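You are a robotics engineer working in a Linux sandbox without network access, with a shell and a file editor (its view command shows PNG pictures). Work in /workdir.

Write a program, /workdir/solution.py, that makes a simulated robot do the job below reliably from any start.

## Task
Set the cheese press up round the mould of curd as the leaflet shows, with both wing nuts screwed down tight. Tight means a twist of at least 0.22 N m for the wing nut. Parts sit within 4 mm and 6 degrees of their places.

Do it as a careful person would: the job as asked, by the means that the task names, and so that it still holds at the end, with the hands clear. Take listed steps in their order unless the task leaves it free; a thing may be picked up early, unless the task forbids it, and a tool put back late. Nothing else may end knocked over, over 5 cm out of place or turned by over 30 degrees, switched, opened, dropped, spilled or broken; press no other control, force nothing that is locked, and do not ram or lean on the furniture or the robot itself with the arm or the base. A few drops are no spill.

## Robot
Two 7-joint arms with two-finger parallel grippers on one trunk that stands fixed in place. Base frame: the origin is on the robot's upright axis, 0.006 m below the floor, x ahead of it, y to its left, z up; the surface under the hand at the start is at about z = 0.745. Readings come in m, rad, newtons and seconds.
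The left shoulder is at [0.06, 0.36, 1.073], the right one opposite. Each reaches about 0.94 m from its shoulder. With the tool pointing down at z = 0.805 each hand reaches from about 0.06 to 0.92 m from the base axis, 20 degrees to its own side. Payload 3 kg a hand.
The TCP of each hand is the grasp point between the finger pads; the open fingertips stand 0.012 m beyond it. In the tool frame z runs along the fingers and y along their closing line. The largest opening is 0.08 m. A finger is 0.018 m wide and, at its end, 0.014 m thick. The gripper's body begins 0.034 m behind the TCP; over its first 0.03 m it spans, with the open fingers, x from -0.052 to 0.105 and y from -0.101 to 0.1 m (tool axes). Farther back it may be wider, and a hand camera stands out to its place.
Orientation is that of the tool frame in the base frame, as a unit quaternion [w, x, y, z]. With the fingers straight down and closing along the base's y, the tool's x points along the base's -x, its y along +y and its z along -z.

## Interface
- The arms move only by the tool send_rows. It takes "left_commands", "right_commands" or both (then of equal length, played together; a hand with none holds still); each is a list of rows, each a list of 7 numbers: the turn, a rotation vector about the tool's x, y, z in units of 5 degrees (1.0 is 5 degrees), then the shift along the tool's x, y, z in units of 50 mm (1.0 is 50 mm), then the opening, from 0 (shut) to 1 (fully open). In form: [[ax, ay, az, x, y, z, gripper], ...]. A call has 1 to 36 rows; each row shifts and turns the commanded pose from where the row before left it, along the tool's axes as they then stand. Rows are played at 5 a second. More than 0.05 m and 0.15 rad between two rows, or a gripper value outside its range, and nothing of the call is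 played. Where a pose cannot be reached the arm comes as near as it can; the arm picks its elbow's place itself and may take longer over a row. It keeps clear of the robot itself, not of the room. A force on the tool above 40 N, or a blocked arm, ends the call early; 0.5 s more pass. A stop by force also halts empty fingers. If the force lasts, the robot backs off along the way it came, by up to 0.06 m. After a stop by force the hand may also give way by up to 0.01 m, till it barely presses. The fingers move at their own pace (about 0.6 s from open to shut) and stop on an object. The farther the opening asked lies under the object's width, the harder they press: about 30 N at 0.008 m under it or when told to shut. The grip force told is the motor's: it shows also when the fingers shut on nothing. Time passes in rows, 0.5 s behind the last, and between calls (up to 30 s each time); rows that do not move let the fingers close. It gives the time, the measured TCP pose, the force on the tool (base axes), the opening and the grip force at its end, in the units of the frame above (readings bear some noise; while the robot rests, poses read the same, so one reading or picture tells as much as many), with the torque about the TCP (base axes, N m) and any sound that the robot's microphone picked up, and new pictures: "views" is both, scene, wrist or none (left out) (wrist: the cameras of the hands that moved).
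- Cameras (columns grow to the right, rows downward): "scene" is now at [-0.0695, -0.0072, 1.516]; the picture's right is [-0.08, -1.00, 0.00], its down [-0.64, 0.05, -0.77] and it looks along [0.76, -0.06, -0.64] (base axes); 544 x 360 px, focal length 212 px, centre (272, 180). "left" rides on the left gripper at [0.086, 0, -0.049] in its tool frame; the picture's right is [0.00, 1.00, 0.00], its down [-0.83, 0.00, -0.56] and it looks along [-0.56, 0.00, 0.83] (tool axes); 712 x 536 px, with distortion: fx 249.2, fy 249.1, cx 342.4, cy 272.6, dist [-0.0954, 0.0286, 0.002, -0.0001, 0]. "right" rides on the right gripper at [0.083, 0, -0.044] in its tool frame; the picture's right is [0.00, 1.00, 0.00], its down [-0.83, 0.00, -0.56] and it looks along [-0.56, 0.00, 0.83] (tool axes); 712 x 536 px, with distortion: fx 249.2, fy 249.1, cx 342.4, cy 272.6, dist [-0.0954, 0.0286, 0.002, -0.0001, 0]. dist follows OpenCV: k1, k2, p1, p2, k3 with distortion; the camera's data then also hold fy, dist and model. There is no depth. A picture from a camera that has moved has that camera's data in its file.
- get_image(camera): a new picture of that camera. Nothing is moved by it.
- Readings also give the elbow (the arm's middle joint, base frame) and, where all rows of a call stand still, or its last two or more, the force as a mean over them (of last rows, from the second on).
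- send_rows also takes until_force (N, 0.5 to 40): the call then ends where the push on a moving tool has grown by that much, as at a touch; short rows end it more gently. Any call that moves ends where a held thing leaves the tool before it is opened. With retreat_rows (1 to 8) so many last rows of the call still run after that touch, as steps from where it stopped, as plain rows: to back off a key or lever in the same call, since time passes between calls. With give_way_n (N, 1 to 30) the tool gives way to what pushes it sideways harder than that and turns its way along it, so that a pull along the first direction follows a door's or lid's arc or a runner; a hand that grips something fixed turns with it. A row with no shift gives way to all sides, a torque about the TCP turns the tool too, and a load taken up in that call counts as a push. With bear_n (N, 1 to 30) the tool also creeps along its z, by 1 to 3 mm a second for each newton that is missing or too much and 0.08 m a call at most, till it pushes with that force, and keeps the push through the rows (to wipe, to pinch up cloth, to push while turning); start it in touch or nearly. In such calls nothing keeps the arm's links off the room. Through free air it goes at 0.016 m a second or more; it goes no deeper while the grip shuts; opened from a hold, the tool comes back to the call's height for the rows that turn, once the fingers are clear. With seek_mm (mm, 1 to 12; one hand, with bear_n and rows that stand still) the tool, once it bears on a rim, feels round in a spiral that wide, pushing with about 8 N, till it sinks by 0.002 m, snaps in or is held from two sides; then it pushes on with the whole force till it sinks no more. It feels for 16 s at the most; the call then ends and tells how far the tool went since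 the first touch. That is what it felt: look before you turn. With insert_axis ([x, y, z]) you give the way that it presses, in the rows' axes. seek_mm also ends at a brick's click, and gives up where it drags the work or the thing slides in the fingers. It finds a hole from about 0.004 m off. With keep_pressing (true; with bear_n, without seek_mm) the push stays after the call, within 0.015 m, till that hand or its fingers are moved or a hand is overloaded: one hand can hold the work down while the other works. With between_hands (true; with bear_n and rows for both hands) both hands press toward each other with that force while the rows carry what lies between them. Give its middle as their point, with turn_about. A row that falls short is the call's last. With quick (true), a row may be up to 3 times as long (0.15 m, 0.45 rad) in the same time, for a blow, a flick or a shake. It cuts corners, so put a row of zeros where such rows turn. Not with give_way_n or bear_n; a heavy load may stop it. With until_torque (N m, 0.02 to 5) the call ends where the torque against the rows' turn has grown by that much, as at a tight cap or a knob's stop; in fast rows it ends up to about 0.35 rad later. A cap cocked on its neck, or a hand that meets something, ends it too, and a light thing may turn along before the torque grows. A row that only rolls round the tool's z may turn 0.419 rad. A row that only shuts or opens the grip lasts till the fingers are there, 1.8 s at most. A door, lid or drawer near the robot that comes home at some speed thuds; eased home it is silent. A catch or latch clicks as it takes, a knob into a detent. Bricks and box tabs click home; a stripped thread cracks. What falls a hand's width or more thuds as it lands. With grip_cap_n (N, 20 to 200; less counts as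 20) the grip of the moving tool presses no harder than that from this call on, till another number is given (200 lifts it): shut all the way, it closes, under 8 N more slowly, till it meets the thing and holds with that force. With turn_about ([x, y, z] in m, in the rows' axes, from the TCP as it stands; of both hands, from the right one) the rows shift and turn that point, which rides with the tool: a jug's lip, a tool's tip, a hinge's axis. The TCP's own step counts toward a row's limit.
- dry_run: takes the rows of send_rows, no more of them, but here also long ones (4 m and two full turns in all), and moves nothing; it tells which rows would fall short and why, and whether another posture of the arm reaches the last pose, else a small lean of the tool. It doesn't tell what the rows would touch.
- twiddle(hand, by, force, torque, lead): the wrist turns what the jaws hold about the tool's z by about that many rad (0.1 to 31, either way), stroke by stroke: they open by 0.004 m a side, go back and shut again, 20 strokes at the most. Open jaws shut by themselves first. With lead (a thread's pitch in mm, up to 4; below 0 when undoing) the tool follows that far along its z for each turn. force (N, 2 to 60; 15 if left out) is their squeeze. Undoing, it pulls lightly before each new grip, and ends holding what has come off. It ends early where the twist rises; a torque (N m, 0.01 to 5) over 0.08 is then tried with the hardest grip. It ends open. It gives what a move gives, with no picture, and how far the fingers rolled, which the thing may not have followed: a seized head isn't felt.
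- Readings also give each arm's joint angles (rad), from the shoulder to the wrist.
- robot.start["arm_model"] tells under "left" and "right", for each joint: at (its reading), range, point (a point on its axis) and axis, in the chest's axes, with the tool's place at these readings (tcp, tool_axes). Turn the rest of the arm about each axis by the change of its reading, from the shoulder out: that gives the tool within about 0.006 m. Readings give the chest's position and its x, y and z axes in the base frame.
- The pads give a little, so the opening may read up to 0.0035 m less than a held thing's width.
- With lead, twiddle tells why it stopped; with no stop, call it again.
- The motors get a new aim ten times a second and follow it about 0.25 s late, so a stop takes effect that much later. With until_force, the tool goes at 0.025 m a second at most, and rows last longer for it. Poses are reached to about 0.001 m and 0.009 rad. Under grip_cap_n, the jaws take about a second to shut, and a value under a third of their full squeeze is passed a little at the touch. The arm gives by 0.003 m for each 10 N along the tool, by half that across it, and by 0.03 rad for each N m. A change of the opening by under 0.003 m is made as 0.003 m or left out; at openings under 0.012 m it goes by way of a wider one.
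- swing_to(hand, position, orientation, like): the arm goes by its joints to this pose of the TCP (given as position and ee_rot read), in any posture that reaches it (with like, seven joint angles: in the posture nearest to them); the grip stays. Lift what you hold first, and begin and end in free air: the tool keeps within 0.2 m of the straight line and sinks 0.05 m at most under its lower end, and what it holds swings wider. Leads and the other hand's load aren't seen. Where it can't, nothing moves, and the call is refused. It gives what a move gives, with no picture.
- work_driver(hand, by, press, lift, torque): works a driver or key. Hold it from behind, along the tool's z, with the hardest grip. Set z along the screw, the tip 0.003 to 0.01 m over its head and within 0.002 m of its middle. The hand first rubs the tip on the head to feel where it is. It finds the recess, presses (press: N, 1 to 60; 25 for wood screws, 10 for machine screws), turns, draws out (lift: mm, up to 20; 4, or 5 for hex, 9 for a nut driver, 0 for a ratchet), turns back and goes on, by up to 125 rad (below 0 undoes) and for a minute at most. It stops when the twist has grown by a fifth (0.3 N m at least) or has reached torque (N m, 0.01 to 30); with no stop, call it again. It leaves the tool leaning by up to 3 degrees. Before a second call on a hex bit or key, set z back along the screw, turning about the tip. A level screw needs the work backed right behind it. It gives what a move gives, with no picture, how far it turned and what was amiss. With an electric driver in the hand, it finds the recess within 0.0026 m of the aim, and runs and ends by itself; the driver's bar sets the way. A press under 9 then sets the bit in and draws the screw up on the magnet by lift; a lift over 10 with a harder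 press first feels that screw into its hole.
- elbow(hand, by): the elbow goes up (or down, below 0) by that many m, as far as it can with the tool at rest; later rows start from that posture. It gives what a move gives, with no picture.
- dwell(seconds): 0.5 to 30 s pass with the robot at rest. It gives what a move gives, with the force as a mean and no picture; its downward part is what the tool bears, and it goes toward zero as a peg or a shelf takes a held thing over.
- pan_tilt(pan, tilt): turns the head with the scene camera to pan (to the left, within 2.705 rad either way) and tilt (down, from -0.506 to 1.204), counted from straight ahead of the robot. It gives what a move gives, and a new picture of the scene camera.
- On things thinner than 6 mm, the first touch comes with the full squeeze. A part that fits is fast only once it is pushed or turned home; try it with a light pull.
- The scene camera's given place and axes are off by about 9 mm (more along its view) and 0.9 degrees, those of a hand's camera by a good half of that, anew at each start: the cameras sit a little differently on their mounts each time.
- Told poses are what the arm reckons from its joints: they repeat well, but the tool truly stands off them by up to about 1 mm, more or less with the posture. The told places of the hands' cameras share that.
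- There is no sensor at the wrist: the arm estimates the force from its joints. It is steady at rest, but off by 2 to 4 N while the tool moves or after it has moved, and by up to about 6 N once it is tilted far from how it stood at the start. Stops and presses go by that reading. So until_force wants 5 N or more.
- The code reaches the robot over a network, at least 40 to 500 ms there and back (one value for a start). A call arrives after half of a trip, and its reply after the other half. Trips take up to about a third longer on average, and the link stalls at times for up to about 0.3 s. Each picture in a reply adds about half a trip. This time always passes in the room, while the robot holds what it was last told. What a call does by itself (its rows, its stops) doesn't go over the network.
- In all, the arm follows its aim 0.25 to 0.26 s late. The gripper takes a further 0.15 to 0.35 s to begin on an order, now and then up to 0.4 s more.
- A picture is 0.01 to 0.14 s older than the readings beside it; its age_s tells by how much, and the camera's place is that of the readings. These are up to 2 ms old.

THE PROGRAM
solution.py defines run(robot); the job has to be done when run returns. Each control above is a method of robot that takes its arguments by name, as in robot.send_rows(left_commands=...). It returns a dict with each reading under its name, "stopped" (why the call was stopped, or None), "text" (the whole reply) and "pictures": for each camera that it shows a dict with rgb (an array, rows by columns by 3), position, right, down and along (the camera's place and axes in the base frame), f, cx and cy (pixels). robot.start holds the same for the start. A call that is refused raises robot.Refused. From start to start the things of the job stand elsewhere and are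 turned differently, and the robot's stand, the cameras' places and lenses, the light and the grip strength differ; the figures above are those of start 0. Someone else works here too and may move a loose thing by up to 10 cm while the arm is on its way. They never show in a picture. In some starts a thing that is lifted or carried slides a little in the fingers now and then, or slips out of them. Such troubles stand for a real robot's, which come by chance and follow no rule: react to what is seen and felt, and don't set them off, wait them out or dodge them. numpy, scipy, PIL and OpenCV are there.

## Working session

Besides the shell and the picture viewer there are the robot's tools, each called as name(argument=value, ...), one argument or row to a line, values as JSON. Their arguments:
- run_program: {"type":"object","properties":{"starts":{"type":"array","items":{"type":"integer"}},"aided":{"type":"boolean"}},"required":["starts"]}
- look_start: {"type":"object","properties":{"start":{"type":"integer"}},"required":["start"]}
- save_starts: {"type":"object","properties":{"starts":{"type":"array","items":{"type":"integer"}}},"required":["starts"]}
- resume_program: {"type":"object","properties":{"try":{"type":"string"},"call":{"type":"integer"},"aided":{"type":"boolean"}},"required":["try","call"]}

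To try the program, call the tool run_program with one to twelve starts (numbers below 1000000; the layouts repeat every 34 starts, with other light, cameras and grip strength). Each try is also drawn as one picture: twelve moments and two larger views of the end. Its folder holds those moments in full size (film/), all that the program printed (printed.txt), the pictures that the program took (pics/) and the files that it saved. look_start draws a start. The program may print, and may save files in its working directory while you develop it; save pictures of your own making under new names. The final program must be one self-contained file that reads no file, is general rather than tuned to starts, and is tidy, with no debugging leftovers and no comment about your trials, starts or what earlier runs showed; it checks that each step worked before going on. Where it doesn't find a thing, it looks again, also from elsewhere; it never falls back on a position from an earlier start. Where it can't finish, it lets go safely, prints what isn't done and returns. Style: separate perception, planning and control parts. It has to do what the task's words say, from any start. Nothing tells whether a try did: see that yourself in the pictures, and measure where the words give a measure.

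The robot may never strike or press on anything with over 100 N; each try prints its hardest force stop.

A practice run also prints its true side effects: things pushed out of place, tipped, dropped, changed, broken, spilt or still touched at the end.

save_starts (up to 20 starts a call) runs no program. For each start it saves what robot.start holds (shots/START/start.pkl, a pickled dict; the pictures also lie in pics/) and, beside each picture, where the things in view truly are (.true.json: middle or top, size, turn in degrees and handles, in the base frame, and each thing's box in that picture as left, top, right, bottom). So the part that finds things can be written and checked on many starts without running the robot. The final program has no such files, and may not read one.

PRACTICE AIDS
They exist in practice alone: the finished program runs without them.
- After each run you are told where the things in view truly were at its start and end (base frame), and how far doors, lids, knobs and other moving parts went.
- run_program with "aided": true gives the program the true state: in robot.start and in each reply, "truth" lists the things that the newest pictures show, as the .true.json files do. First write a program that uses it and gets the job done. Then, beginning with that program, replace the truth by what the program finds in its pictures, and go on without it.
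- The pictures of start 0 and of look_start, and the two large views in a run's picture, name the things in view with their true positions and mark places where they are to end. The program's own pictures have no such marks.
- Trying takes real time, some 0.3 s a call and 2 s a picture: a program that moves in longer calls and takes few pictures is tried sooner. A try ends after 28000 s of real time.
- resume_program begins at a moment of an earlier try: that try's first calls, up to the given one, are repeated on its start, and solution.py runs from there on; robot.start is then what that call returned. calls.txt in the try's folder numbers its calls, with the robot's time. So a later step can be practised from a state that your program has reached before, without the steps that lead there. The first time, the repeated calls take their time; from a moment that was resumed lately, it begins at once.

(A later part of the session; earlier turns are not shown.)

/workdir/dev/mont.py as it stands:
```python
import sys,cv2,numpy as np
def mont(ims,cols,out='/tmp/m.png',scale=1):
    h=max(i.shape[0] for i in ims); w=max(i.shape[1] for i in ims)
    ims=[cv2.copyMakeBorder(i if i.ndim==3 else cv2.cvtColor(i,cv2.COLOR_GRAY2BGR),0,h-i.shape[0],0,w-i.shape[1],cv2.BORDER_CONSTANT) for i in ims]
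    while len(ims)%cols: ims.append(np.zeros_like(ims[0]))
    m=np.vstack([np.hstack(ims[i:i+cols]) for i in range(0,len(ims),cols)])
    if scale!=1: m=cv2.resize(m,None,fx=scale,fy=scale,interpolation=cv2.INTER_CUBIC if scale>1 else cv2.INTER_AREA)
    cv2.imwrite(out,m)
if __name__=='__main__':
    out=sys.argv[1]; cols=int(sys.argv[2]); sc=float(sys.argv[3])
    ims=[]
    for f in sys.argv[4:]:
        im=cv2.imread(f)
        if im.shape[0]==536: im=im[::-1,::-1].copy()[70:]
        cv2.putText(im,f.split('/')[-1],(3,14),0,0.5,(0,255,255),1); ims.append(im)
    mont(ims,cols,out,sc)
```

```bash
cd /workdir && cat src/e_planning.py
```

```text
# =====================================================================================
# Planning
# =====================================================================================

DOWN = np.diag([-1.0, 1.0, -1.0])
WIDE_OPEN = 0.08
PAD_MIDDLE = 0.005  # beyond the TCP
BARRED = 100  # the cost of what can't be done
ROOMY = 0.03  # more clearance than this is of no further use


def tool_pose(point, twist, pointing=-Z):
    """With no twist, the hand's camera is on the side towards the robot."""
    return Pose(point, aligning(-Z, pointing) @ turn(Z, twist) @ DOWN)


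def twist_of(pose):
    return bearing(-aligning(pose.R[:, 2], -Z) @ pose.R[:, 0])


def beads(a, b, radius):
    """Spheres (x, y, z, radius) strung from a to b."""
    a, b = np.array([*a, radius]), np.array([*b, radius])
    count = int(norm(b - a) / radius) + 1
    return a + (b - a) * (np.arange(count + 1) / count)[:, None]


HAND = np.vstack(
    [beads((s * x, -y, z), (s * x, y, z), radius) for s in (-1, 1)
     for x, y, z, radius in ((0.011, 0.093, -0.043, 0.009), (0.010, 0.088, -0.066, 0.015),
                             (0.015, 0.085, -0.095, 0.018))]
    + [beads((0, -0.03, -0.044), (0, 0.03, -0.044), 0.01),
       beads((-0.038, 0, -0.061), (-0.038, 0, -0.073), 0.019),
       beads((0.088, 0, -0.065), (0.099, 0, -0.068), 0.021),
       beads((0.035, 0, -0.097), (0.08, 0, -0.075), 0.007),
       beads((0, -0.045, -0.14), (0, 0.045, -0.14), 0.047)])
FINGER = np.vstack([beads((x, 0.005, 0.007), (x, 0.0095, 0.007), 0.005) for x in (-0.004, 0.004)]
                   + [beads((0, 0.008, -0.002), (0, 0.018, -0.024), 0.009)])


def finger_beads(gap):
    one = FINGER + [0, gap / 2, 0, 0]
    return np.vstack([one, one * [1, -1, 1, 1]])


def carried(pose, spheres):
    return np.c_[pose.outer(spheres[:, :3]), spheres[:, 3]]


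def dots(points):
    return np.c_[points, np.zeros(len(points))]


def clearance(spheres, things, floor=-np.inf):
    """The least distance from the spheres to the things and to a level floor, up to ROOMY."""
    least = min(ROOMY, (spheres[:, 2] - spheres[:, 3]).min() - floor)
    for thing in things:
        reach = thing.shape.extent + least + spheres[:, 3]
        near = spheres[norm(spheres[:, :3] - thing.middle) < reach]
        if len(near):
            least = min(least, (thing.distance(near[:, :3]) - near[:, 3]).min())
    return least


class Limb:
    """What an arm reaches, and the room that it takes up, with its elbow up."""

    UPPER_ARM, FOREARM, STRETCH, ROLL = 0.3266, 0.3928, 0.715, 156

    def __init__(self, side, shoulder):
        self.side, self.shoulder = side, shoulder  # side is 1 on the left, -1 on the right

    def wrist(self, pose):
        """The last joint's hub, and the direction from there to the wrist's centre."""
        axis = pose.R[:, 2]
        hub = pose.p - 0.207 * axis
        back = self.shoulder - hub
        return hub, unit(back - (back @ axis) * axis)

    def roll(self, pose):
        """How far the last joint stands from the middle of its range."""
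        back = self.wrist(pose)[1] @ pose.R
        return wrap(bearing(back) + 45 * self.side)

    def strain(self, pose):
        """Zero for an easy pose, more towards the joints' limits, BARRED beyond them."""
        hub, back = self.wrist(pose)
        line = hub + 0.088 * back - self.shoulder
        swing = angle_between(cross(back, pose.R[:, 2]), cross(line, Z))
        spare = np.array([(self.STRETCH - norm(line)) / 0.02, (norm(line) - 0.3) / 0.05,
                          (self.ROLL - abs(self.roll(pose))) / 30, (65 - swing) / 30])
        return np.maximum(1 - spare, 0).sum() + BARRED * (spare.min() < 0)

    def body(self, pose):
        """Spheres round the forearm, the wrist and the hand, without the fingers."""
        hub, back = self.wrist(pose)
        wrist = hub + 0.088 * back
        line, across = wrist - self.shoulder, cross(back, pose.R[:, 2])
        along = (self.UPPER_ARM ** 2 - self.FOREARM ** 2 + line @ line) / (2 * norm(line))
        line = unit(line)
        rise = np.sqrt(max(self.UPPER_ARM ** 2 - along ** 2, 0)) * unit(Z - line[2] * line)
        elbow = self.shoulder + along * line + rise
        fork = wrist + 0.075 * self.side * across
        return np.vstack([carried(pose, HAND), beads(hub, wrist, 0.066), beads(wrist, elbow, 0.07),
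                          beads(fork, (wrist + elbow) / 2, 0.068)])

    def between(self, a, b, step=0.015, degrees=6.0):
        """Poses on from a to b, twisting the way round that the last joint allows."""
        twists = [twist_of(a), twist_of(b)]
        swing = bearing(b.p - self.shoulder) - bearing(a.p - self.shoulder)
        about = self.roll(b) - self.roll(a) + swing
        by = about + wrap(twists[1] - twists[0] - about)
        lean = angle_between(a.R[:, 2], b.R[:, 2])
        count = int(max(norm(b.p - a.p) / step, (abs(by) + lean) / degrees)) + 1
        for share in np.arange(1, count + 1) / count:
            yield tool_pose(a.p + share * (b.p - a.p), twists[0] + share * by,
                            unit(a.R[:, 2] + share * (b.R[:, 2] - a.R[:, 2])))


@dataclass(frozen=True)
class Handling:
    """How a part is taken."""

    width: float  # between the pads
    gap: float  # the opening to come and go with
    level: float  # of the pads' middle above the part's foot
    floor: float  # the fingertips stay this far above its foot
    lift: float  # that brings it clear of its peg
    spots: tuple = ((0.0, 0.0),)  # for the pads, seen from above; they close along the part's y
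    leans: tuple = (0, 15, 30, 45)
    slack: float = 0.003  # it may be let go this far above its seat


HANDLING = {
    TRAY: Handling(0.004, 0.020, 0.017, 0.009, 0.02, ((0, 0.060), (0, -0.060)), (0, 15, 30)),
    MOULD: Handling(0.0035, 0.024, 0.070, 0.0, 0.02, ((0, 0.0435), (0, -0.0435))),
    FOLLOWER: Handling(0.022, 0.040, 0.023, 0.013, 0.02),
    PUSHER: Handling(0.040, 0.060, 0.045, 0.0, 0.02),
    PRESSURE_BAR: Handling(0.036, 0.052, 0.011, 0.003, 0.02, ((-0.047, 0), (-0.054, 0)), (0, 10)),
    TOP_BAR: Handling(0.036, 0.052, 0.010, 0.003, 0.02, ((0, 0), (-0.025, 0), (-0.05, 0)),
                      (0, 10, 20)),
    SPRING: Handling(0.0186, 0.034, 0.038, 0.0, 0.04),
    WASHER: Handling(0.022, 0.036, 0.003, -0.008, 0.025, slack=0.011),
    NUT: Handling(0.017, 0.030, 0.009, 0.002, 0.025, leans=(0, 10, 20, 30)),
    PIN: Handling(0.016, 0.034, 0.075, 0.0, 0.04),
}
BAR_BY_ITS_END = replace(HANDLING[TOP_BAR], leans=(0, 20, 30, 37, 44, 51),
                         spots=tuple((x, 0) for x in (0, -0.06, 0.06, -0.097, 0.097)))


@dataclass(frozen=True)
class Grasp:
    """A way to take a part: where, leaning how far about the closing line, and from which side."""

    spot: tuple
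    lean: float
    facing: np.ndarray  # the axes that the part is reckoned to have

    def on(self, thing):
        """The tool's pose for this grasp of the thing as it now lies."""
        rules, axis = HANDLING[thing.shape], thing.pose.R[:, 2]
        frame = Pose(thing.pose.p, aligning(self.facing[:, 2], axis) @ self.facing)
        if thing.shape.period:
            frame = min(same_looks(thing.shape, thing.pose), key=frame.angle_to)
        pads = frame @ Pose((*self.spot, rules.level), DOWN @ turn(Y, self.lean))
        tips = pads.p[2] - abs(pads.R[2]) @ [0.009, 0, 0.007]
        floor = thing.skin[:, 2].min() + (rules.floor if axis[2] > 0.9 else 0.002)
        return pads @ Pose(-PAD_MIDDLE * Z) + max(floor - tips, 0) * Z


@dataclass
class Seat:
    """Where a part belongs, and from how far above it has to be let down."""

    pose: Pose
    entry: float


@dataclass
class Transfer:
    limb: Limb
    grasp: Grasp
    seat: Seat
    cost: float


@dataclass
class Drag:
    limb: Limb
    poses: list
    suffices: bool


class Planner:
    """Chooses arms, grasps and ways among the things of a scene."""

    def __init__(self, scene, limbs):
        self.scene, self.limbs = scene, limbs

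    def column_cost(self, limb, pose, rise, gap, thing):
        """How awkward it is to come straight down to this pose, at a thing, and to leave it."""
        strain = max(limb.strain(pose), limb.strain(pose + rise * Z))
        if strain >= BARRED:
            return strain + 20
        steps = np.linspace(0, rise, int(rise / 0.026) + 2)[:, None, None] * [0, 0, 1, 0]
        others = self.scene.others(thing)
        body = clearance(np.vstack(limb.body(pose) + steps), others, self.scene.table)
        cost = strain + 3 * (1 - body / ROOMY) ** 2
        if body < 0.002:
            return BARRED + cost
        beside = [t for t in others if t.distance(pose.p + 0.012 * pose.R[:, 2]) > 0.003]
        fingers = clearance(np.vstack(carried(pose, finger_beads(gap)) + steps), beside)
        return cost + max(1 - fingers / 0.01, 0) + BARRED * (fingers < 0.001)

    def pick_cost(self, limb, thing, grasp):
        pose = grasp.on(thing)
        cost = self.column_cost(limb, pose, 0.05, HANDLING[thing.shape].gap, thing)
        if cost < BARRED and clearance(carried(pose, HAND), [thing]) < 0.003:
            return BARRED
        return cost + abs(limb.roll(pose)) / 400

    def placing(self, limb, thing, hold, seat):
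        """The cost and the tool's pose for seating a part that has this pose in the hand."""
        options = []
        for place in same_looks(thing.shape, seat.pose):
            pose = place @ hold.inverse()
            cost = self.column_cost(limb, pose, seat.entry + 0.02, HANDLING[thing.shape].gap, thing)
            options.append((cost + abs(limb.roll(pose)) / 400, pose))
        return min(options, key=first)

    def styles(self, rules):
        """Leans, arms and spots to take a part with, the most upright first."""
        leans = sorted({s * lean for lean in rules.leans for s in (-1, 1)}, key=abs)
        return itertools.product(leans, self.limbs, rules.spots)

    def transfer(self, thing, seat, rules=None):
        """The best way to take a part so that the same grasp seats it, or None."""
        best = Transfer(None, None, seat, BARRED)
        for lean, limb, spot in self.styles(rules or HANDLING[thing.shape]):
            cost = abs(lean) / 20 + 10 * abs(spot[0])
            if cost >= best.cost:
                continue
            grasps = [Grasp(spot, lean, pose.R) for pose in same_looks(thing.shape, thing.pose)]
            cost, grasp = min(((cost + self.pick_cost(limb, thing, g), g) for g in grasps), key=first)
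            if cost < best.cost:
                cost += self.placing(limb, thing, grasp.on(thing).inverse() @ thing.pose, seat)[0]
                if cost < best.cost:
                    best = Transfer(limb, grasp, seat, cost)
        return best if best.limb else None

    def handy_test(self, thing, seat):
        """A test of whether the part, standing at some pose, would be easy to take to its seat."""
        upright, grasps = thing.at(Pose()), []
        for lean, limb, spot in self.styles(replace(HANDLING[thing.shape], leans=(0, 10))):
            pose = Grasp(spot, lean, np.eye(3)).on(upright)
            if self.placing(limb, thing, pose.inverse(), seat)[0] < 3:
                grasps += [(limb, look @ pose) for look in same_looks(thing.shape, Pose())]
        gap = HANDLING[thing.shape].gap + 0.01
        return lambda place: any(self.column_cost(limb, place @ pose, 0.05, gap, thing) < 0.8
                                 for limb, pose in grasps)

    def relay(self, thing, seat):
        """A transfer to a free place on the table from which the part is easy to take; or None."""
        handy, others = self.handy_test(thing, seat), self.scene.others(thing)
        yaws = range(0, thing.shape.period or 1, 30)
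        places = [standing(point, yaw) for point in self.scene.table_spots() for yaw in yaws]
        places.sort(key=lambda place: norm(place.p - thing.pose.p))
        places = (place for place in places if self.scene.on_table(thing.at(place))
                  and clearance(dots(thing.at(place).skin), others) >= ROOMY and handy(place))
        rules = BAR_BY_ITS_END if thing.shape in BARS else None
        plans = (self.transfer(thing, Seat(place, 0.0), rules)
                 for place in itertools.islice(places, 300 if rules else 30))
        return min(itertools.islice(filter(None, plans), 5), key=lambda p: p.cost, default=None)

    def room_test(self, limb, now, gap, load):
        """A measure of the room round the arm, the hand and its load at any pose of the tool."""
        things, extras = self.scene.others(load), finger_beads(gap)
        if load:
            extras = np.vstack([extras, dots(now.inner(load.skin))])
        return lambda pose: clearance(np.vstack([limb.body(pose), carried(pose, extras)]), things,
                                      self.scene.table)

    def side_view(self, limb, now, hover, gap, load=None):
        """A pose near the hovering one from which the camera sees its target another way."""
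        room, level = self.room_test(limb, now, gap, load), turn(Z, twist_of(hover))
        for rise, shift in itertools.product(
                (0.015, 0.04, 0.08), ((0.06, 0.025), (0.06, -0.025), (0.03, 0.04), (0.03, -0.04),
                                      (0, 0.05), (0, -0.05), (-0.02, 0.05), (-0.02, -0.05))):
            pose = hover + level @ (*shift, rise)
            if limb.strain(pose) < BARRED and room(pose) > 0.012:
                return pose
        return hover

    def route(self, limb, start, goal, gap, load=None):
        """The corners of a free way from start to goal, or None. A load is carried low."""
        room = self.room_test(limb, start, gap, load)
        ends = [(end.p, room(end) - 0.002) for end in (start, goal)]

        def free(pose):
            wanted = min(0.016, *(have + 0.3 * max(norm(pose.p - p) - 0.06, 0) for p, have in ends))
            reached = limb.strain(pose) < BARRED or norm(pose.p - start.p) < 0.03
            return reached and room(pose) >= wanted

        for vias in self.detours(limb, start, goal, 4 if load else 0):
            if all(map(free, vias)):
                legs = list(zip([start] + vias, vias + [goal]))
                if all(free(pose) for leg in legs for pose in limb.between(*leg)):
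                    return vias + [goal]
        return None

    def detours(self, limb, start, goal, height_cost):
        """Pairs of poses to pass through, the cheapest first."""
        yield []
        straight = [start, *limb.between(start, goal)]
        low, high = min(start.p[2], goal.p[2]), self.scene.table + 0.42
        dice, count = np.random.default_rng(0), 1200
        shares = np.sort(dice.uniform(-0.4, 1.4, (2, count, 2)).clip(0, 1))
        points = start.p + shares[0, ..., None] * (goal.p - start.p)
        points += dice.normal(0, 0.09, (count, 2, 3)) * (dice.random((count, 2, 1)) < 0.6)
        points[..., 2] = low + (high - low) * dice.random((count, 1)) ** 1.5
        points[..., 2] = np.maximum(points[..., 2], [start.p[2], goal.p[2]])
        cost = (norm(points[:, 0] - start.p) + norm(points[:, 1] - points[:, 0])
                + norm(goal.p - points[:, 1]) + height_cost * points[..., 2].max(1))
        for i in np.argsort(cost):
            yield [Pose(point, straight[round(share * (len(straight) - 1))].R)
                   for point, share in zip(points[i], shares[1, i])]

    def presses(self, bar):
        """The best arms, and poses in the bar's frame, for shut fingertips to bear on its top."""
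        def pose_for(limb, along, lean, inwards, twist):
            point = bar.pose.outer((along, 0, bar.shape.height))
            away = bearing(point - limb.shoulder) - limb.side * inwards
            pose = tool_pose(point, away + twist, turn(Z, away) @ turn(Y, -lean) @ -Z)
            return pose + pose.R @ (np.clip(10 * pose.R[2], -1, 1) * [0.009, 0.014, 0.012])

        def cost(choice, limb):
            pose = pose_for(limb, *choice)
            return self.column_cost(limb, pose, 0.025, 0, bar) + choice[1] / 100 + 4 * abs(pose.R[2, 1])

        found = []
        for limb, end, twist in itertools.product(self.limbs, (-0.098, 0.098), (0, 180)):
            ranges = [sorted((0, end)), (10, 55), (-20, 90), (twist - 60, twist + 60)]
            best = differential_evolution(cost, ranges, (limb,), maxiter=25, popsize=6, seed=0,
                                          polish=False, tol=0.001)
            if best.fun < BARRED:
                found.append((best.fun, limb, bar.pose.inverse() @ pose_for(limb, *best.x)))
        return [press[1:] for press in sorted(found, key=first)]

    def drag(self, bar, seat):
        """A way to slide a bar to, or at least towards, where it is easy to take; or None."""
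        handy, others = self.handy_test(bar, seat), self.scene.others(bar)
        margin = min(0.015, clearance(dots(bar.skin), others) - 0.001)

        def pose_at(cell):
            return standing(bar.pose.p + flat(np.array(cell)) * 0.02, bar.pose.yaw + 8 * cell[2])

        moves = [(i, j, 0) for i, j in lattice([-1, 0, 1], [-1, 0, 1])] + [(0, 0, 1), (0, 0, -1)]
        queue, seen, partial = [(0, [(0, 0, 0)], self.presses(bar))], {(0, 0, 0)}, []
        while queue and len(seen) < 4000:
            spent, cells, presses = heapq.heappop(queue)
            slid = bar.at(pose_at(cells[-1]))
            if not self.scene.on_table(slid) or clearance(dots(slid.skin), others) < margin:
                continue
            costs = [self.column_cost(limb, slid.pose @ pose, 0.025, 0, bar) for limb, pose in presses]
            presses = [press for press, cost in zip(presses, costs) if cost < BARRED]
            if not presses:
                continue
            if len(cells) > 1:
                limb, pose = presses[0]
                drag = Drag(limb, [pose_at(cell) @ pose for cell in cells], handy(slid.pose))
                if drag.suffices:
                    return drag
                partial.append((norm(slid.pose.p - self.scene.free_spot) + spent / 400, drag))
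            for move in moves:
                cell = tuple(np.add(cells[-1], move))
                if cell not in seen:
                    seen.add(cell)
                    effort = norm(np.multiply(move, [1, 1, 2])) + min(costs) / 2
                    heapq.heappush(queue, (spent + effort, cells + [cell], presses))
        stay = (norm(bar.pose.p - self.scene.free_spot) - 0.01, None)
        return min([stay, *partial], key=first)[1]


def survey_poses(limb, round_number):
    """Poses high above the table from which a hand's camera sees it all; others in each round."""
    shift = 0.03 * min(round_number, 1) * heading(100.0 * round_number)
    return [tool_pose((x, limb.side * y, ROUGH_TABLE + z) + shift, limb.side * twist)
            for x, y, z, twist in ((0.60, 0.36, 0.34, 0), (0.75, 0.32, 0.33, 20),
                                   (0.70, 0.24, 0.33, -110), (0.72, 0.12, 0.33, -25),
                                   (0.63, 0.04, 0.34, -70))]


def rest_pose(limb, middle):
    """Out of the other arm's way, beside the middle of the work."""
    return tool_pose((0.50, middle + limb.side * 0.44, ROUGH_TABLE + 0.36), -20 * limb.side)
```

```bash
cd /workdir && cat src/f_control.py dev/suffix.py dev/replay.py dev/build.py
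```

```text
# =====================================================================================
# Control
# =====================================================================================

TOUCH = 7.0  # N


class Setback(Exception):
    """A step went wrong. It may be tried again after a new look."""


class Hand:
    """Moves one arm, and keeps its last readings."""

    def __init__(self, robot, name, side):
        self.robot, self.name, self.reading = robot, name, robot.start
        chest = Pose(robot.start["chest position"], np.array(robot.start["chest axes"]).T)
        self.limb = Limb(side, chest.outer(robot.start["arm_model"][name]["point"][0]))
        self.mount, self.gap = Mount(Pose()), WIDE_OPEN
        self.load, self.hold = None, None  # the thing in the hand, and its pose in the tool's frame

    @property
    def pose(self):
        w, x, y, z = self.reading[self.name + "_ee_rot"]
        return Pose(self.reading[self.name + "_position"],
                    Rotation.from_quat([x, y, z, w]).as_matrix())

    @property
    def width(self):
        return self.reading[self.name + "_gripper_width"]

    def grips(self, shape):
        wanted = HANDLING[shape].width
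        return max(wanted - 0.005, 0.0015) < self.width < wanted + 0.003

    def note(self, reading):
        self.reading = reading
        if self.load:
            self.load.pose = self.pose @ self.hold
            if not self.grips(self.load.shape):
                name, self.load = self.load.shape.name, None
                raise Setback(f"the {name} has left the fingers")

    def follow(self, poses, **options):
        """Take the tool through the poses, a row each. Returns whether it was stopped."""
        rows = []
        for before, after in zip([self.pose, *poses], poses):
            step = before.inverse() @ after
            rows.append(np.r_[np.degrees(rotvec(step.R)) / 5, step.p / 0.05,
                              self.gap / WIDE_OPEN].tolist())
        for start in range(0, len(rows), 36):
            self.note(self.robot.send_rows(**{self.name + "_commands": rows[start:start + 36]},
                                           **options))
            if self.reading["stopped"]:
                return True
        return False

    def move(self, goal, step=0.03):
        """Go straight to the goal through free air."""
        if self.follow(list(self.limb.between(self.pose, goal, step, 7.5))):
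            raise Setback(f"the {self.name} arm was {self.reading['stopped']}")

    def feel(self, goal, force=TOUCH, step=0.004):
        """Go slowly to the goal, but only up to a touch. Returns whether there was one."""
        return self.follow(list(self.limb.between(self.pose, goal, step)), until_force=force)

    def home_in(self, goal, force=TOUCH + 2):
        """Come down to the goal in stages, each of which makes up for the last one's error."""
        heights = [h for h in (0.008, 0.004, 0) if self.pose.p[2] - goal.p[2] > 1.5 * h]
        return any(self.feel(goal + height * Z, force) for height in heights)

    def set_gap(self, gap):
        if gap != self.gap:
            self.gap = gap
            self.follow([self.pose] * 2)

    def release(self, gap):
        self.load = None
        self.set_gap(gap)

    def look(self):
        picture = self.robot.get_image(camera=self.name)["pictures"][self.name]
        return View(picture, self.mount, self.pose, self.width)


class Fitter:
    """Sets the press up, step by step."""

    def __init__(self, robot):
        self.robot, self.scene = robot, Scene(ROUGH_TABLE)
        self.hands = [Hand(robot, "left", 1), Hand(robot, "right", -1)]
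        self.planner = Planner(self.scene, [hand.limb for hand in self.hands])
        self.rounds = itertools.count()
        self.tightened = set()

    # ---- getting about

    def travel(self, hand, goal):
        corners = self.planner.route(hand.limb, hand.pose, goal, hand.width, hand.load)
        if corners is None:
            raise Setback(f"the {hand.name} arm finds no free way")
        for corner in corners:
            hand.move(corner, 0.02 if hand.load else 0.03)

    def park(self, hand):
        middle = self.scene.base.pose.p[1] if self.scene.all(BASE) else 0.0
        rest = rest_pose(hand.limb, middle)
        if norm(hand.pose.p - rest.p) > 0.02:
            self.travel(hand, rest)

    def engage(self, limb):
        """The hand of that arm, with the other one out of its way."""
        hand, other = sorted(self.hands, key=lambda hand: hand.limb is not limb)
        self.park(other)
        return hand

    # ---- looking round

    def tour(self):
        """Views of the whole table, by one hand after the other."""
        views, round_number = [], next(self.rounds)
        for limb in self.planner.limbs:
            hand = self.engage(limb)
            for pose in survey_poses(limb, round_number):
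                self.travel(hand, pose)
                hand.set_gap(WIDE_OPEN)
                views.append(hand.look())
        return views

    def close_views(self, point):
        """Views of the table round a point, from lower down."""
        limb = min(self.planner.limbs, key=lambda limb: norm(point - limb.shoulder))
        hand, views = self.engage(limb), []
        away = bearing(point - limb.shoulder) + 20 * np.sin(2.0 * next(self.rounds))
        room = self.planner.room_test(limb, hand.pose, WIDE_OPEN, None)
        for ahead, aside in ((0.07, 0.0), (0.02, 0.05), (0.0, -0.04)):
            poses = (tool_pose(point + turn(Z, away) @ (ahead - back, aside, rise), away)
                     for rise, back in lattice([0.14, 0.20, 0.30], np.arange(0, 0.25, 0.03)))
            pose = next((p for p in poses if limb.strain(p) < 1 and room(p) > 0.025), None)
            if pose:
                self.travel(hand, pose)
                views.append(hand.look())
        return views

    def survey(self):
        """Calibrate the hands' cameras and find all the things."""
        for hand in self.hands:
            hand.move(hand.pose + max(ROUGH_TABLE + 0.36 - hand.pose.p[2], 0) * Z)
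        views = []
        for _ in range(3):
            fresh = self.tour()
            views += fresh
            missing = [f"{hand.name} hand's fingers" for hand in self.hands
                       if calibrate([view for view in views if view.mount is hand.mount]) < 0.5]
            missing = missing or self.scene.take_stock(LARGE_THINGS, fresh)
            if not missing:
                board = self.scene.all(BOARD)[0]
                missing = self.scene.take_stock(FITTINGS, self.close_views(board.pose.p), board)
            if not missing:
                return
        raise Setback("can't find: " + ", ".join(missing))

    def measure(self, thing, views, others, slack=0.008, freedom=UPRIGHT, swing=25):
        """The thing's pose as the views show it."""
        seen = settle(thing, views, others, slack, swing=swing)
        seen = fit(seen, views, freedom, others)
        if evidence(seen, views[-1:], others) < 0.45:
            raise Setback(f"the {thing.shape.name} is not where it was expected")
        return seen.pose

    def approach(self, hand, thing, hover_over):
        """Come to hover over a thing, wherever the camera shows it to be on arrival."""
        others = self.scene.others(thing)
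        for _ in range(3):
            side = self.planner.side_view(hand.limb, hand.pose, hover_over(thing), hand.width)
            self.travel(hand, side)
            views = [hand.look()]
            thing.pose = self.measure(thing, views, others, 0.014, ON_ITS_SUPPORT)
            self.travel(hand, hover_over(thing))
            views.append(hand.look())
            latest = self.measure(thing, views[1:], others, 0.014, ON_ITS_SUPPORT)
            if norm(latest.p - thing.pose.p) < 0.004:
                thing.pose = fit(thing, views, UPRIGHT, others).pose
                return
            thing.pose = latest
        raise Setback(f"the {thing.shape.name} doesn't keep its place")

    # ---- taking and seating parts

    def seat_for(self, step, guide_pose=None):
        """A step's seat, reckoned from what guides it if that has been measured."""
        base = guide_pose + -step.guide_level * Z if guide_pose else self.scene.base.pose
        return Seat(step.place(base), step.entry - step.level)

    def bring_within_reach(self, thing, seat):
        """A plan to take the thing to its seat; it is first brought nearer where need be."""
        for _ in range(6):
            plan = self.planner.transfer(thing, seat)
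            if plan and plan.cost < 4.5:
                return plan
            drag = self.planner.drag(thing, seat) if thing.shape in BARS else None
            relay = None if drag and drag.suffices else self.planner.relay(thing, seat)
            if relay:
                self.set_down(self.take(thing, relay), relay.seat)
            elif drag:
                self.slide(thing, drag)
            elif plan:
                return plan
            else:
                break
        raise Setback(f"the {thing.shape.name} is out of reach")

    def slide(self, bar, drag):
        """Bear on a bar with shut fingertips, and slide it over the table."""
        hand, press = self.engage(drag.limb), bar.pose.inverse() @ drag.poses[0]
        hand.set_gap(0)
        self.approach(hand, bar, lambda bar: bar.pose @ press + 0.025 * Z)
        start = bar.pose @ press
        if norm(start.p - drag.poses[0].p) > 0.008:
            return
        if not hand.feel(start + -0.008 * Z, 6, 0.002) or hand.pose.p[2] > start.p[2] + 0.006:
            raise Setback(f"the fingers did not meet the {bar.shape.name}")
        offset = hand.pose.p - drag.poses[0].p - 0.002 * Z
        stopped = hand.follow([pose + offset for leg in zip(drag.poses, drag.poses[1:])
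                               for pose in hand.limb.between(*leg, 0.008, 3)])
        bar.pose = drag.poses[-1] @ press.inverse()
        hand.move(hand.pose + 0.025 * Z)
        if stopped:
            raise Setback(f"the {bar.shape.name} would not slide")
        bar.pose = self.measure(bar, [hand.look()], self.scene.others(bar), 0.014, ON_ITS_SUPPORT)

    def take(self, thing, plan):
        """Grip the thing and lift it clear. Returns the hand that holds it."""
        hand, rules = self.engage(plan.limb), HANDLING[thing.shape]
        self.grip(hand, thing, plan.grasp)
        hand.load = thing
        hand.move(hand.pose + rules.lift * Z, 0.006)
        return hand

    def grip(self, hand, thing, grasp):
        hand.set_gap(HANDLING[thing.shape].gap)
        self.approach(hand, thing, lambda thing: grasp.on(thing) + 0.045 * Z)
        goal = grasp.on(thing)
        if hand.home_in(goal) and hand.pose.p[2] > goal.p[2] + 0.003:
            raise Setback(f"the fingers met something above the {thing.shape.name}")
        hand.set_gap(0)
        if not hand.grips(thing.shape):
            raise Setback(f"the fingers did not get the {thing.shape.name}")
        hand.hold = centred(thing.shape, hand.pose.inverse() @ thing.pose,
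                            goal.inverse() @ thing.pose)

    def check_hold(self, hand, views):
        """See how the load lies in the fingers."""
        hand.hold = measure_hold(hand.load.shape, hand.hold, views)
        hand.load.pose = hand.pose @ hand.hold

    def carry_to(self, hand, seat):
        """The pose from which the load can be let down on to a seat."""
        cost, pose = self.planner.placing(hand.limb, hand.load, hand.hold, seat)
        if cost >= BARRED:
            raise Setback(f"the {hand.load.shape.name} can't be seated as it is held")
        return pose + (seat.entry + 0.018) * Z

    def set_down(self, hand, seat):
        thing = hand.load
        self.travel(hand, self.carry_to(hand, seat))
        hand.feel(seated_pose(hand, seat) + -0.01 * Z)
        hand.release(HANDLING[thing.shape].gap)
        thing.pose = standing(flat(thing.pose.p) + seat.pose.p[2] * Z, thing.pose.yaw)
        hand.move(hand.pose + 0.04 * Z)

    def sight_seat(self, hand, step):
        """Carry the load over its seat, and measure that seat from two sides on the way."""
        hover, views = self.carry_to(hand, self.seat_for(step)), []
        for pose in (self.planner.side_view(hand.limb, hand.pose, hover, hand.width, hand.load), hover):
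            self.travel(hand, pose)
            views.append(hand.look())
        self.check_hold(hand, views)
        for view in views:
            view.load = hand.load.at(view.hand.pose @ hand.hold)
        known = self.scene.base if step.guide is THREADS else self.scene.all(step.guide)[0]
        pose = self.measure(Thing(step.guide, known.pose), views[::-1],
                            self.scene.others(known, hand.load), 0.005, swing=2)
        if known is self.scene.base:
            self.scene.move(known, pose + (self.scene.table - pose.p[2]) * Z)
        return self.seat_for(step, pose)

    def insert(self, hand, step):
        """Let the load down on to its seat, and let go of it once it is there."""
        thing, rules = hand.load, HANDLING[step.shape]
        seat = self.sight_seat(hand, step)
        for attempt in range(7):
            goal = seated_pose(hand, seat) + 0.0012 * min(attempt, 1) * heading(137.5 * attempt)
            if not hand.home_in(goal + (seat.entry + 0.003) * Z):
                hand.feel(hand.pose + -(seat.entry + 0.010) * Z, step=0.003)
            if thing.pose.p[2] - seat.pose.p[2] < rules.slack:
                hand.release(rules.gap)
                thing.pose = standing(flat(thing.pose.p) + seat.pose.p[2] * Z, thing.pose.yaw)
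                hand.move(hand.pose + max(seat.entry, 0.045) * Z, 0.015)
                return
            hand.move(goal + (seat.entry + 0.015) * Z, 0.01)
            self.check_hold(hand, [hand.look()])
        raise Setback(f"the {thing.shape.name} won't go home")

    def install(self, step):
        seat = self.seat_for(step)
        thing = min(self.scene.loose(step.shape), key=lambda thing: thing.pose.p[1])
        self.in_doubt = thing
        hand = self.take(thing, self.bring_within_reach(thing, seat))
        self.insert(hand, step)
        thing.pose = self.measure(thing, [hand.look()], self.scene.others(thing), 0.003, ON_ITS_SUPPORT)

    def tighten(self, step):
        nut = self.scene.seated(step)
        upright = replace(HANDLING[NUT], leans=(0,))
        limb = min(self.planner.limbs, key=lambda limb: norm(nut.pose.p - limb.shoulder))
        hand = self.engage(limb)
        grasp = min((Grasp((0, 0), 0, pose.R) for pose in same_looks(NUT, nut.pose)),
                    key=lambda grasp: abs(limb.roll(grasp.on(nut)) - 60))
        self.grip(hand, nut, grasp)
        start = hand.pose
        hand.follow([start @ standing((0, 0, 0), by) for by in range(10, 121, 10)], bear_n=5)
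        for _ in range(4):
            hand.note(self.robot.twiddle(hand=hand.name, by=20, lead=1.25, torque=0.4))
            if hand.reading["stopped"]:
                break
        hand.gap = hand.width
        hand.move(hand.pose + 0.05 * Z, 0.015)
        hand.look()
        self.tightened.add(step)

    def assemble(self):
        self.survey()
        for step in STEPS:
            self.install(step)
            if step.shape is NUT:
                self.tighten(step)
        for hand in self.hands:
            self.park(hand)


def seated_pose(hand, seat):
    """The tool's pose that puts the load upright on its seat, with the least turn."""
    now = hand.load.pose
    upright = Pose(seat.pose.p, aligning(now.R[:, 2], Z) @ now.R)
    if hand.load.shape in BARS:
        upright = min(same_looks(hand.load.shape, seat.pose), key=upright.angle_to)
    return upright @ hand.hold.inverse()


def centred(shape, hold, planned):
    """A part's pose in the hand once the pads have brought it to their middle."""
    hold = hold + (planned.p[1] - hold.p[1]) * Y
    return Pose(hold.p, hold.R @ aligning(planned.R[1], hold.R[1]))


def measure_hold(shape, hold, views):
    view = views[-1]
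    tool = view.hand.pose
    seen = fit(Thing(shape, tool @ hold), [view], (0.003, 0.0002, 0.0002, 0, 2 if shape in BARS else 0, 0), (), tool.R,
               tool.outer(PAD_MIDDLE * Z))
    return tool.inverse() @ seen.pose


def run(robot):
    Fitter(robot).assemble()


# ---------------- development logging ----------------
import pickle, time, traceback, functools, sys
_LOG=[];_TRUTH={};_OUT=[];_t=[0]
_print=print
def print(*a): _OUT.append('%5.0f '%_t[0]+' '.join(map(str,a))); _VERB and _print(_OUT[-1])
_VERB=False
def _mm(v): return '('+' '.join('%.1f'%(1000*x) for x in v)+')'
def _tr(shape,p):
    n='cheese press base' if shape in (BASE,THREADS) else shape.name
    c=[t for t in _TRUTH.get('now',[]) if t['name']==n]
    if not c: return ''
    t=min(c,key=lambda t:norm(np.array(t['centre'])-p.p-shape.middle))
    return ' TRUEERR %s yaw %.1f tilt %s'%(_mm(p.p-[*t['centre'][:2],t['foot_top_z'][0]]),wrap(p.yaw-t['yaw'],shape.period) if shape.period else 0,t['tilt'])
class _Rec:
    def __init__(s,r): s.r=r; s.start=r.start; s.Refused=r.Refused; s.keep('start',{},r.start)
    def keep(s,n,k,r):
        r=dict(r); r['pictures']={c:{**{a:b for a,b in p.items() if a!='rgb'},'png':cv2.imencode('.png',p['rgb'])[1]} for c,p in r.get('pictures',{}).items()}; _LOG.append((n,k,r))
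    def __getattr__(s,n):
        def f(**k):
            r=getattr(s.r,n)(**k); _VERB or s.keep(n,k,r); _t[0]=r.get('time_s',_t[0])
            if n=='get_image': _TRUTH['now']=r.get('truth',[]); _TRUTH['n']=_TRUTH.get('n',-1)+1; r['pictures'][k['camera']]['n']=_TRUTH['n']
            else:
                t=[l for l in r['text'].split('\n') if l and not l.startswith(('left_','right_','chest','head','time_s','truth')) and 'joints allow' not in l and 'as much as was asked' not in l]
                if t: print('   #',n,t)
            return r
        return f
def _wrap(cls,name,before=None,after=None):
    o=cls[name] if isinstance(cls,dict) else getattr(cls,name)
    def f(*a,**k):
        if before: before(*a,**k)
        r=o(*a,**k)
        if after: after(r,*a,**k)
        return r
    cls.__setitem__(name,f) if isinstance(cls,dict) else setattr(cls,name,f)
_wrap(Fitter,'install',lambda s,st:print('== install',st.shape.name,st.x,'call',len(_LOG)))
_wrap(Fitter,'tighten',lambda s,st:print('== tighten',st.x,'call',len(_LOG)))
_wrap(Fitter,'take',lambda s,t,p:print(' take','RL'[p.limb.side>0],p.grasp.spot,'lean',p.grasp.lean,'cost %.1f'%p.cost,'twist %.0f'%twist_of(p.grasp.on(t))))
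_wrap(Fitter,'slide',lambda s,t,d:print(' slide','RL'[d.limb.side>0],_mm(d.poses[-1].p-d.poses[0].p),'turn %.0f'%d.poses[0].angle_to(d.poses[-1]),d.suffices,'lean %.0f'%(180-d.poses[0].tilt)))
_wrap(Fitter,'measure',None,lambda r,s,t,v,o,*a,**k:print('  measure',t.shape.name,[x.picture['n'] for x in v],_mm(r.p-t.pose.p),'%.1f°'%wrap(r.yaw-t.pose.yaw),'ev %.2f'%evidence(t.at(r),v[-1:],o),_tr(t.shape,r)))
def _mh(r,sh,h,v):
    T=v[-1].hand.pose; print('  hold',[x.picture['n'] for x in v],_mm(r.outer(sh.middle)-h.outer(sh.middle)),np.degrees(rotvec(r.R@h.R.T)).round(1),'ev %.2f>%.2f'%(evidence(Thing(sh,T@h),v[-1:]),evidence(Thing(sh,T@r),v[-1:])),_tr(sh,T@r))
_wrap(globals(),'measure_hold',None,_mh)
_wrap(Hand,'feel',None,lambda r,h,g,*a,**k:r and print('  touch',_mm(h.pose.p-g.p),h.reading[h.name+'_wrist_force']))
_wrap(Hand,'set_gap',None,lambda r,h,g:g==0 and print('  shut',h.width,h.reading[h.name+'_gripper_force']))
_run=run
def run(robot):
    try: _run(_Rec(robot))
    except Exception: print(traceback.format_exc()[-900:])
    if not _VERB:
        pickle.dump(_LOG,open('log.pkl','wb')); open('log.txt','w').write('\n'.join(_OUT)+'\n')
"replay(run, upto): re-run the current program on a try's recorded replies; returns the Fitter"
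import build, sold as S, numpy as np, pickle, glob, cv2, sys, traceback
from mont import mont
np.set_printoptions(precision=3,suppress=True,linewidth=200)
def rundir(r): return sorted(glob.glob(f'/workdir/runs/{r}' if '_' in str(r) else f'/workdir/runs/*_start{r}'))[-1]
class End(BaseException): pass
class Fake:
    class Refused(Exception): pass
    def __init__(s,r,upto): s.L=pickle.load(open(rundir(r)+'/log.pkl','rb')); s.i=0; s.upto=upto or len(s.L); s.start=s.next('start')
    def next(s,n):
        if s.i>=s.upto or s.L[s.i][0]!=n: raise End(f'call {s.i}: asked {n}')
        r=s.L[s.i][2]; s.i+=1
        for p in r['pictures'].values(): p['rgb']=cv2.imdecode(p.pop('png'),1)
        return r
    def __getattr__(s,n): return lambda **k:s.next(n)
VIEWS=[]
S._wrap(S.Hand,'look',None,lambda r,h:VIEWS.append(r))
def replay(r,upto=None,verbose=True):
    S._VERB=True; VIEWS.clear(); S._TRUTH.clear()
    if not verbose: S._print=lambda *a:0
    F=S.Fitter(S._Rec(Fake(r,upto)))
    try: F.assemble()
    except End as e: print('END',e)
    except Exception: print(traceback.format_exc()[-700:])
    return F
from pv import draw
if __name__=='__main__': replay(sys.argv[1])
import glob,os,sys
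def source(): return ''.join(open(f).read() for f in sorted(glob.glob('/workdir/src/*.py')))
def put(p,s):
    if not os.path.exists(p) or open(p).read()!=s: open(p,'w').write(s)
put('/workdir/dev/sol.py',source()); put('/workdir/dev/sold.py',source()+open('/workdir/dev/suffix.py').read())
if __name__=='__main__': put('/workdir/solution.py',open('/workdir/dev/sol.py' if 'final' in sys.argv else '/workdir/dev/sold.py').read())
```

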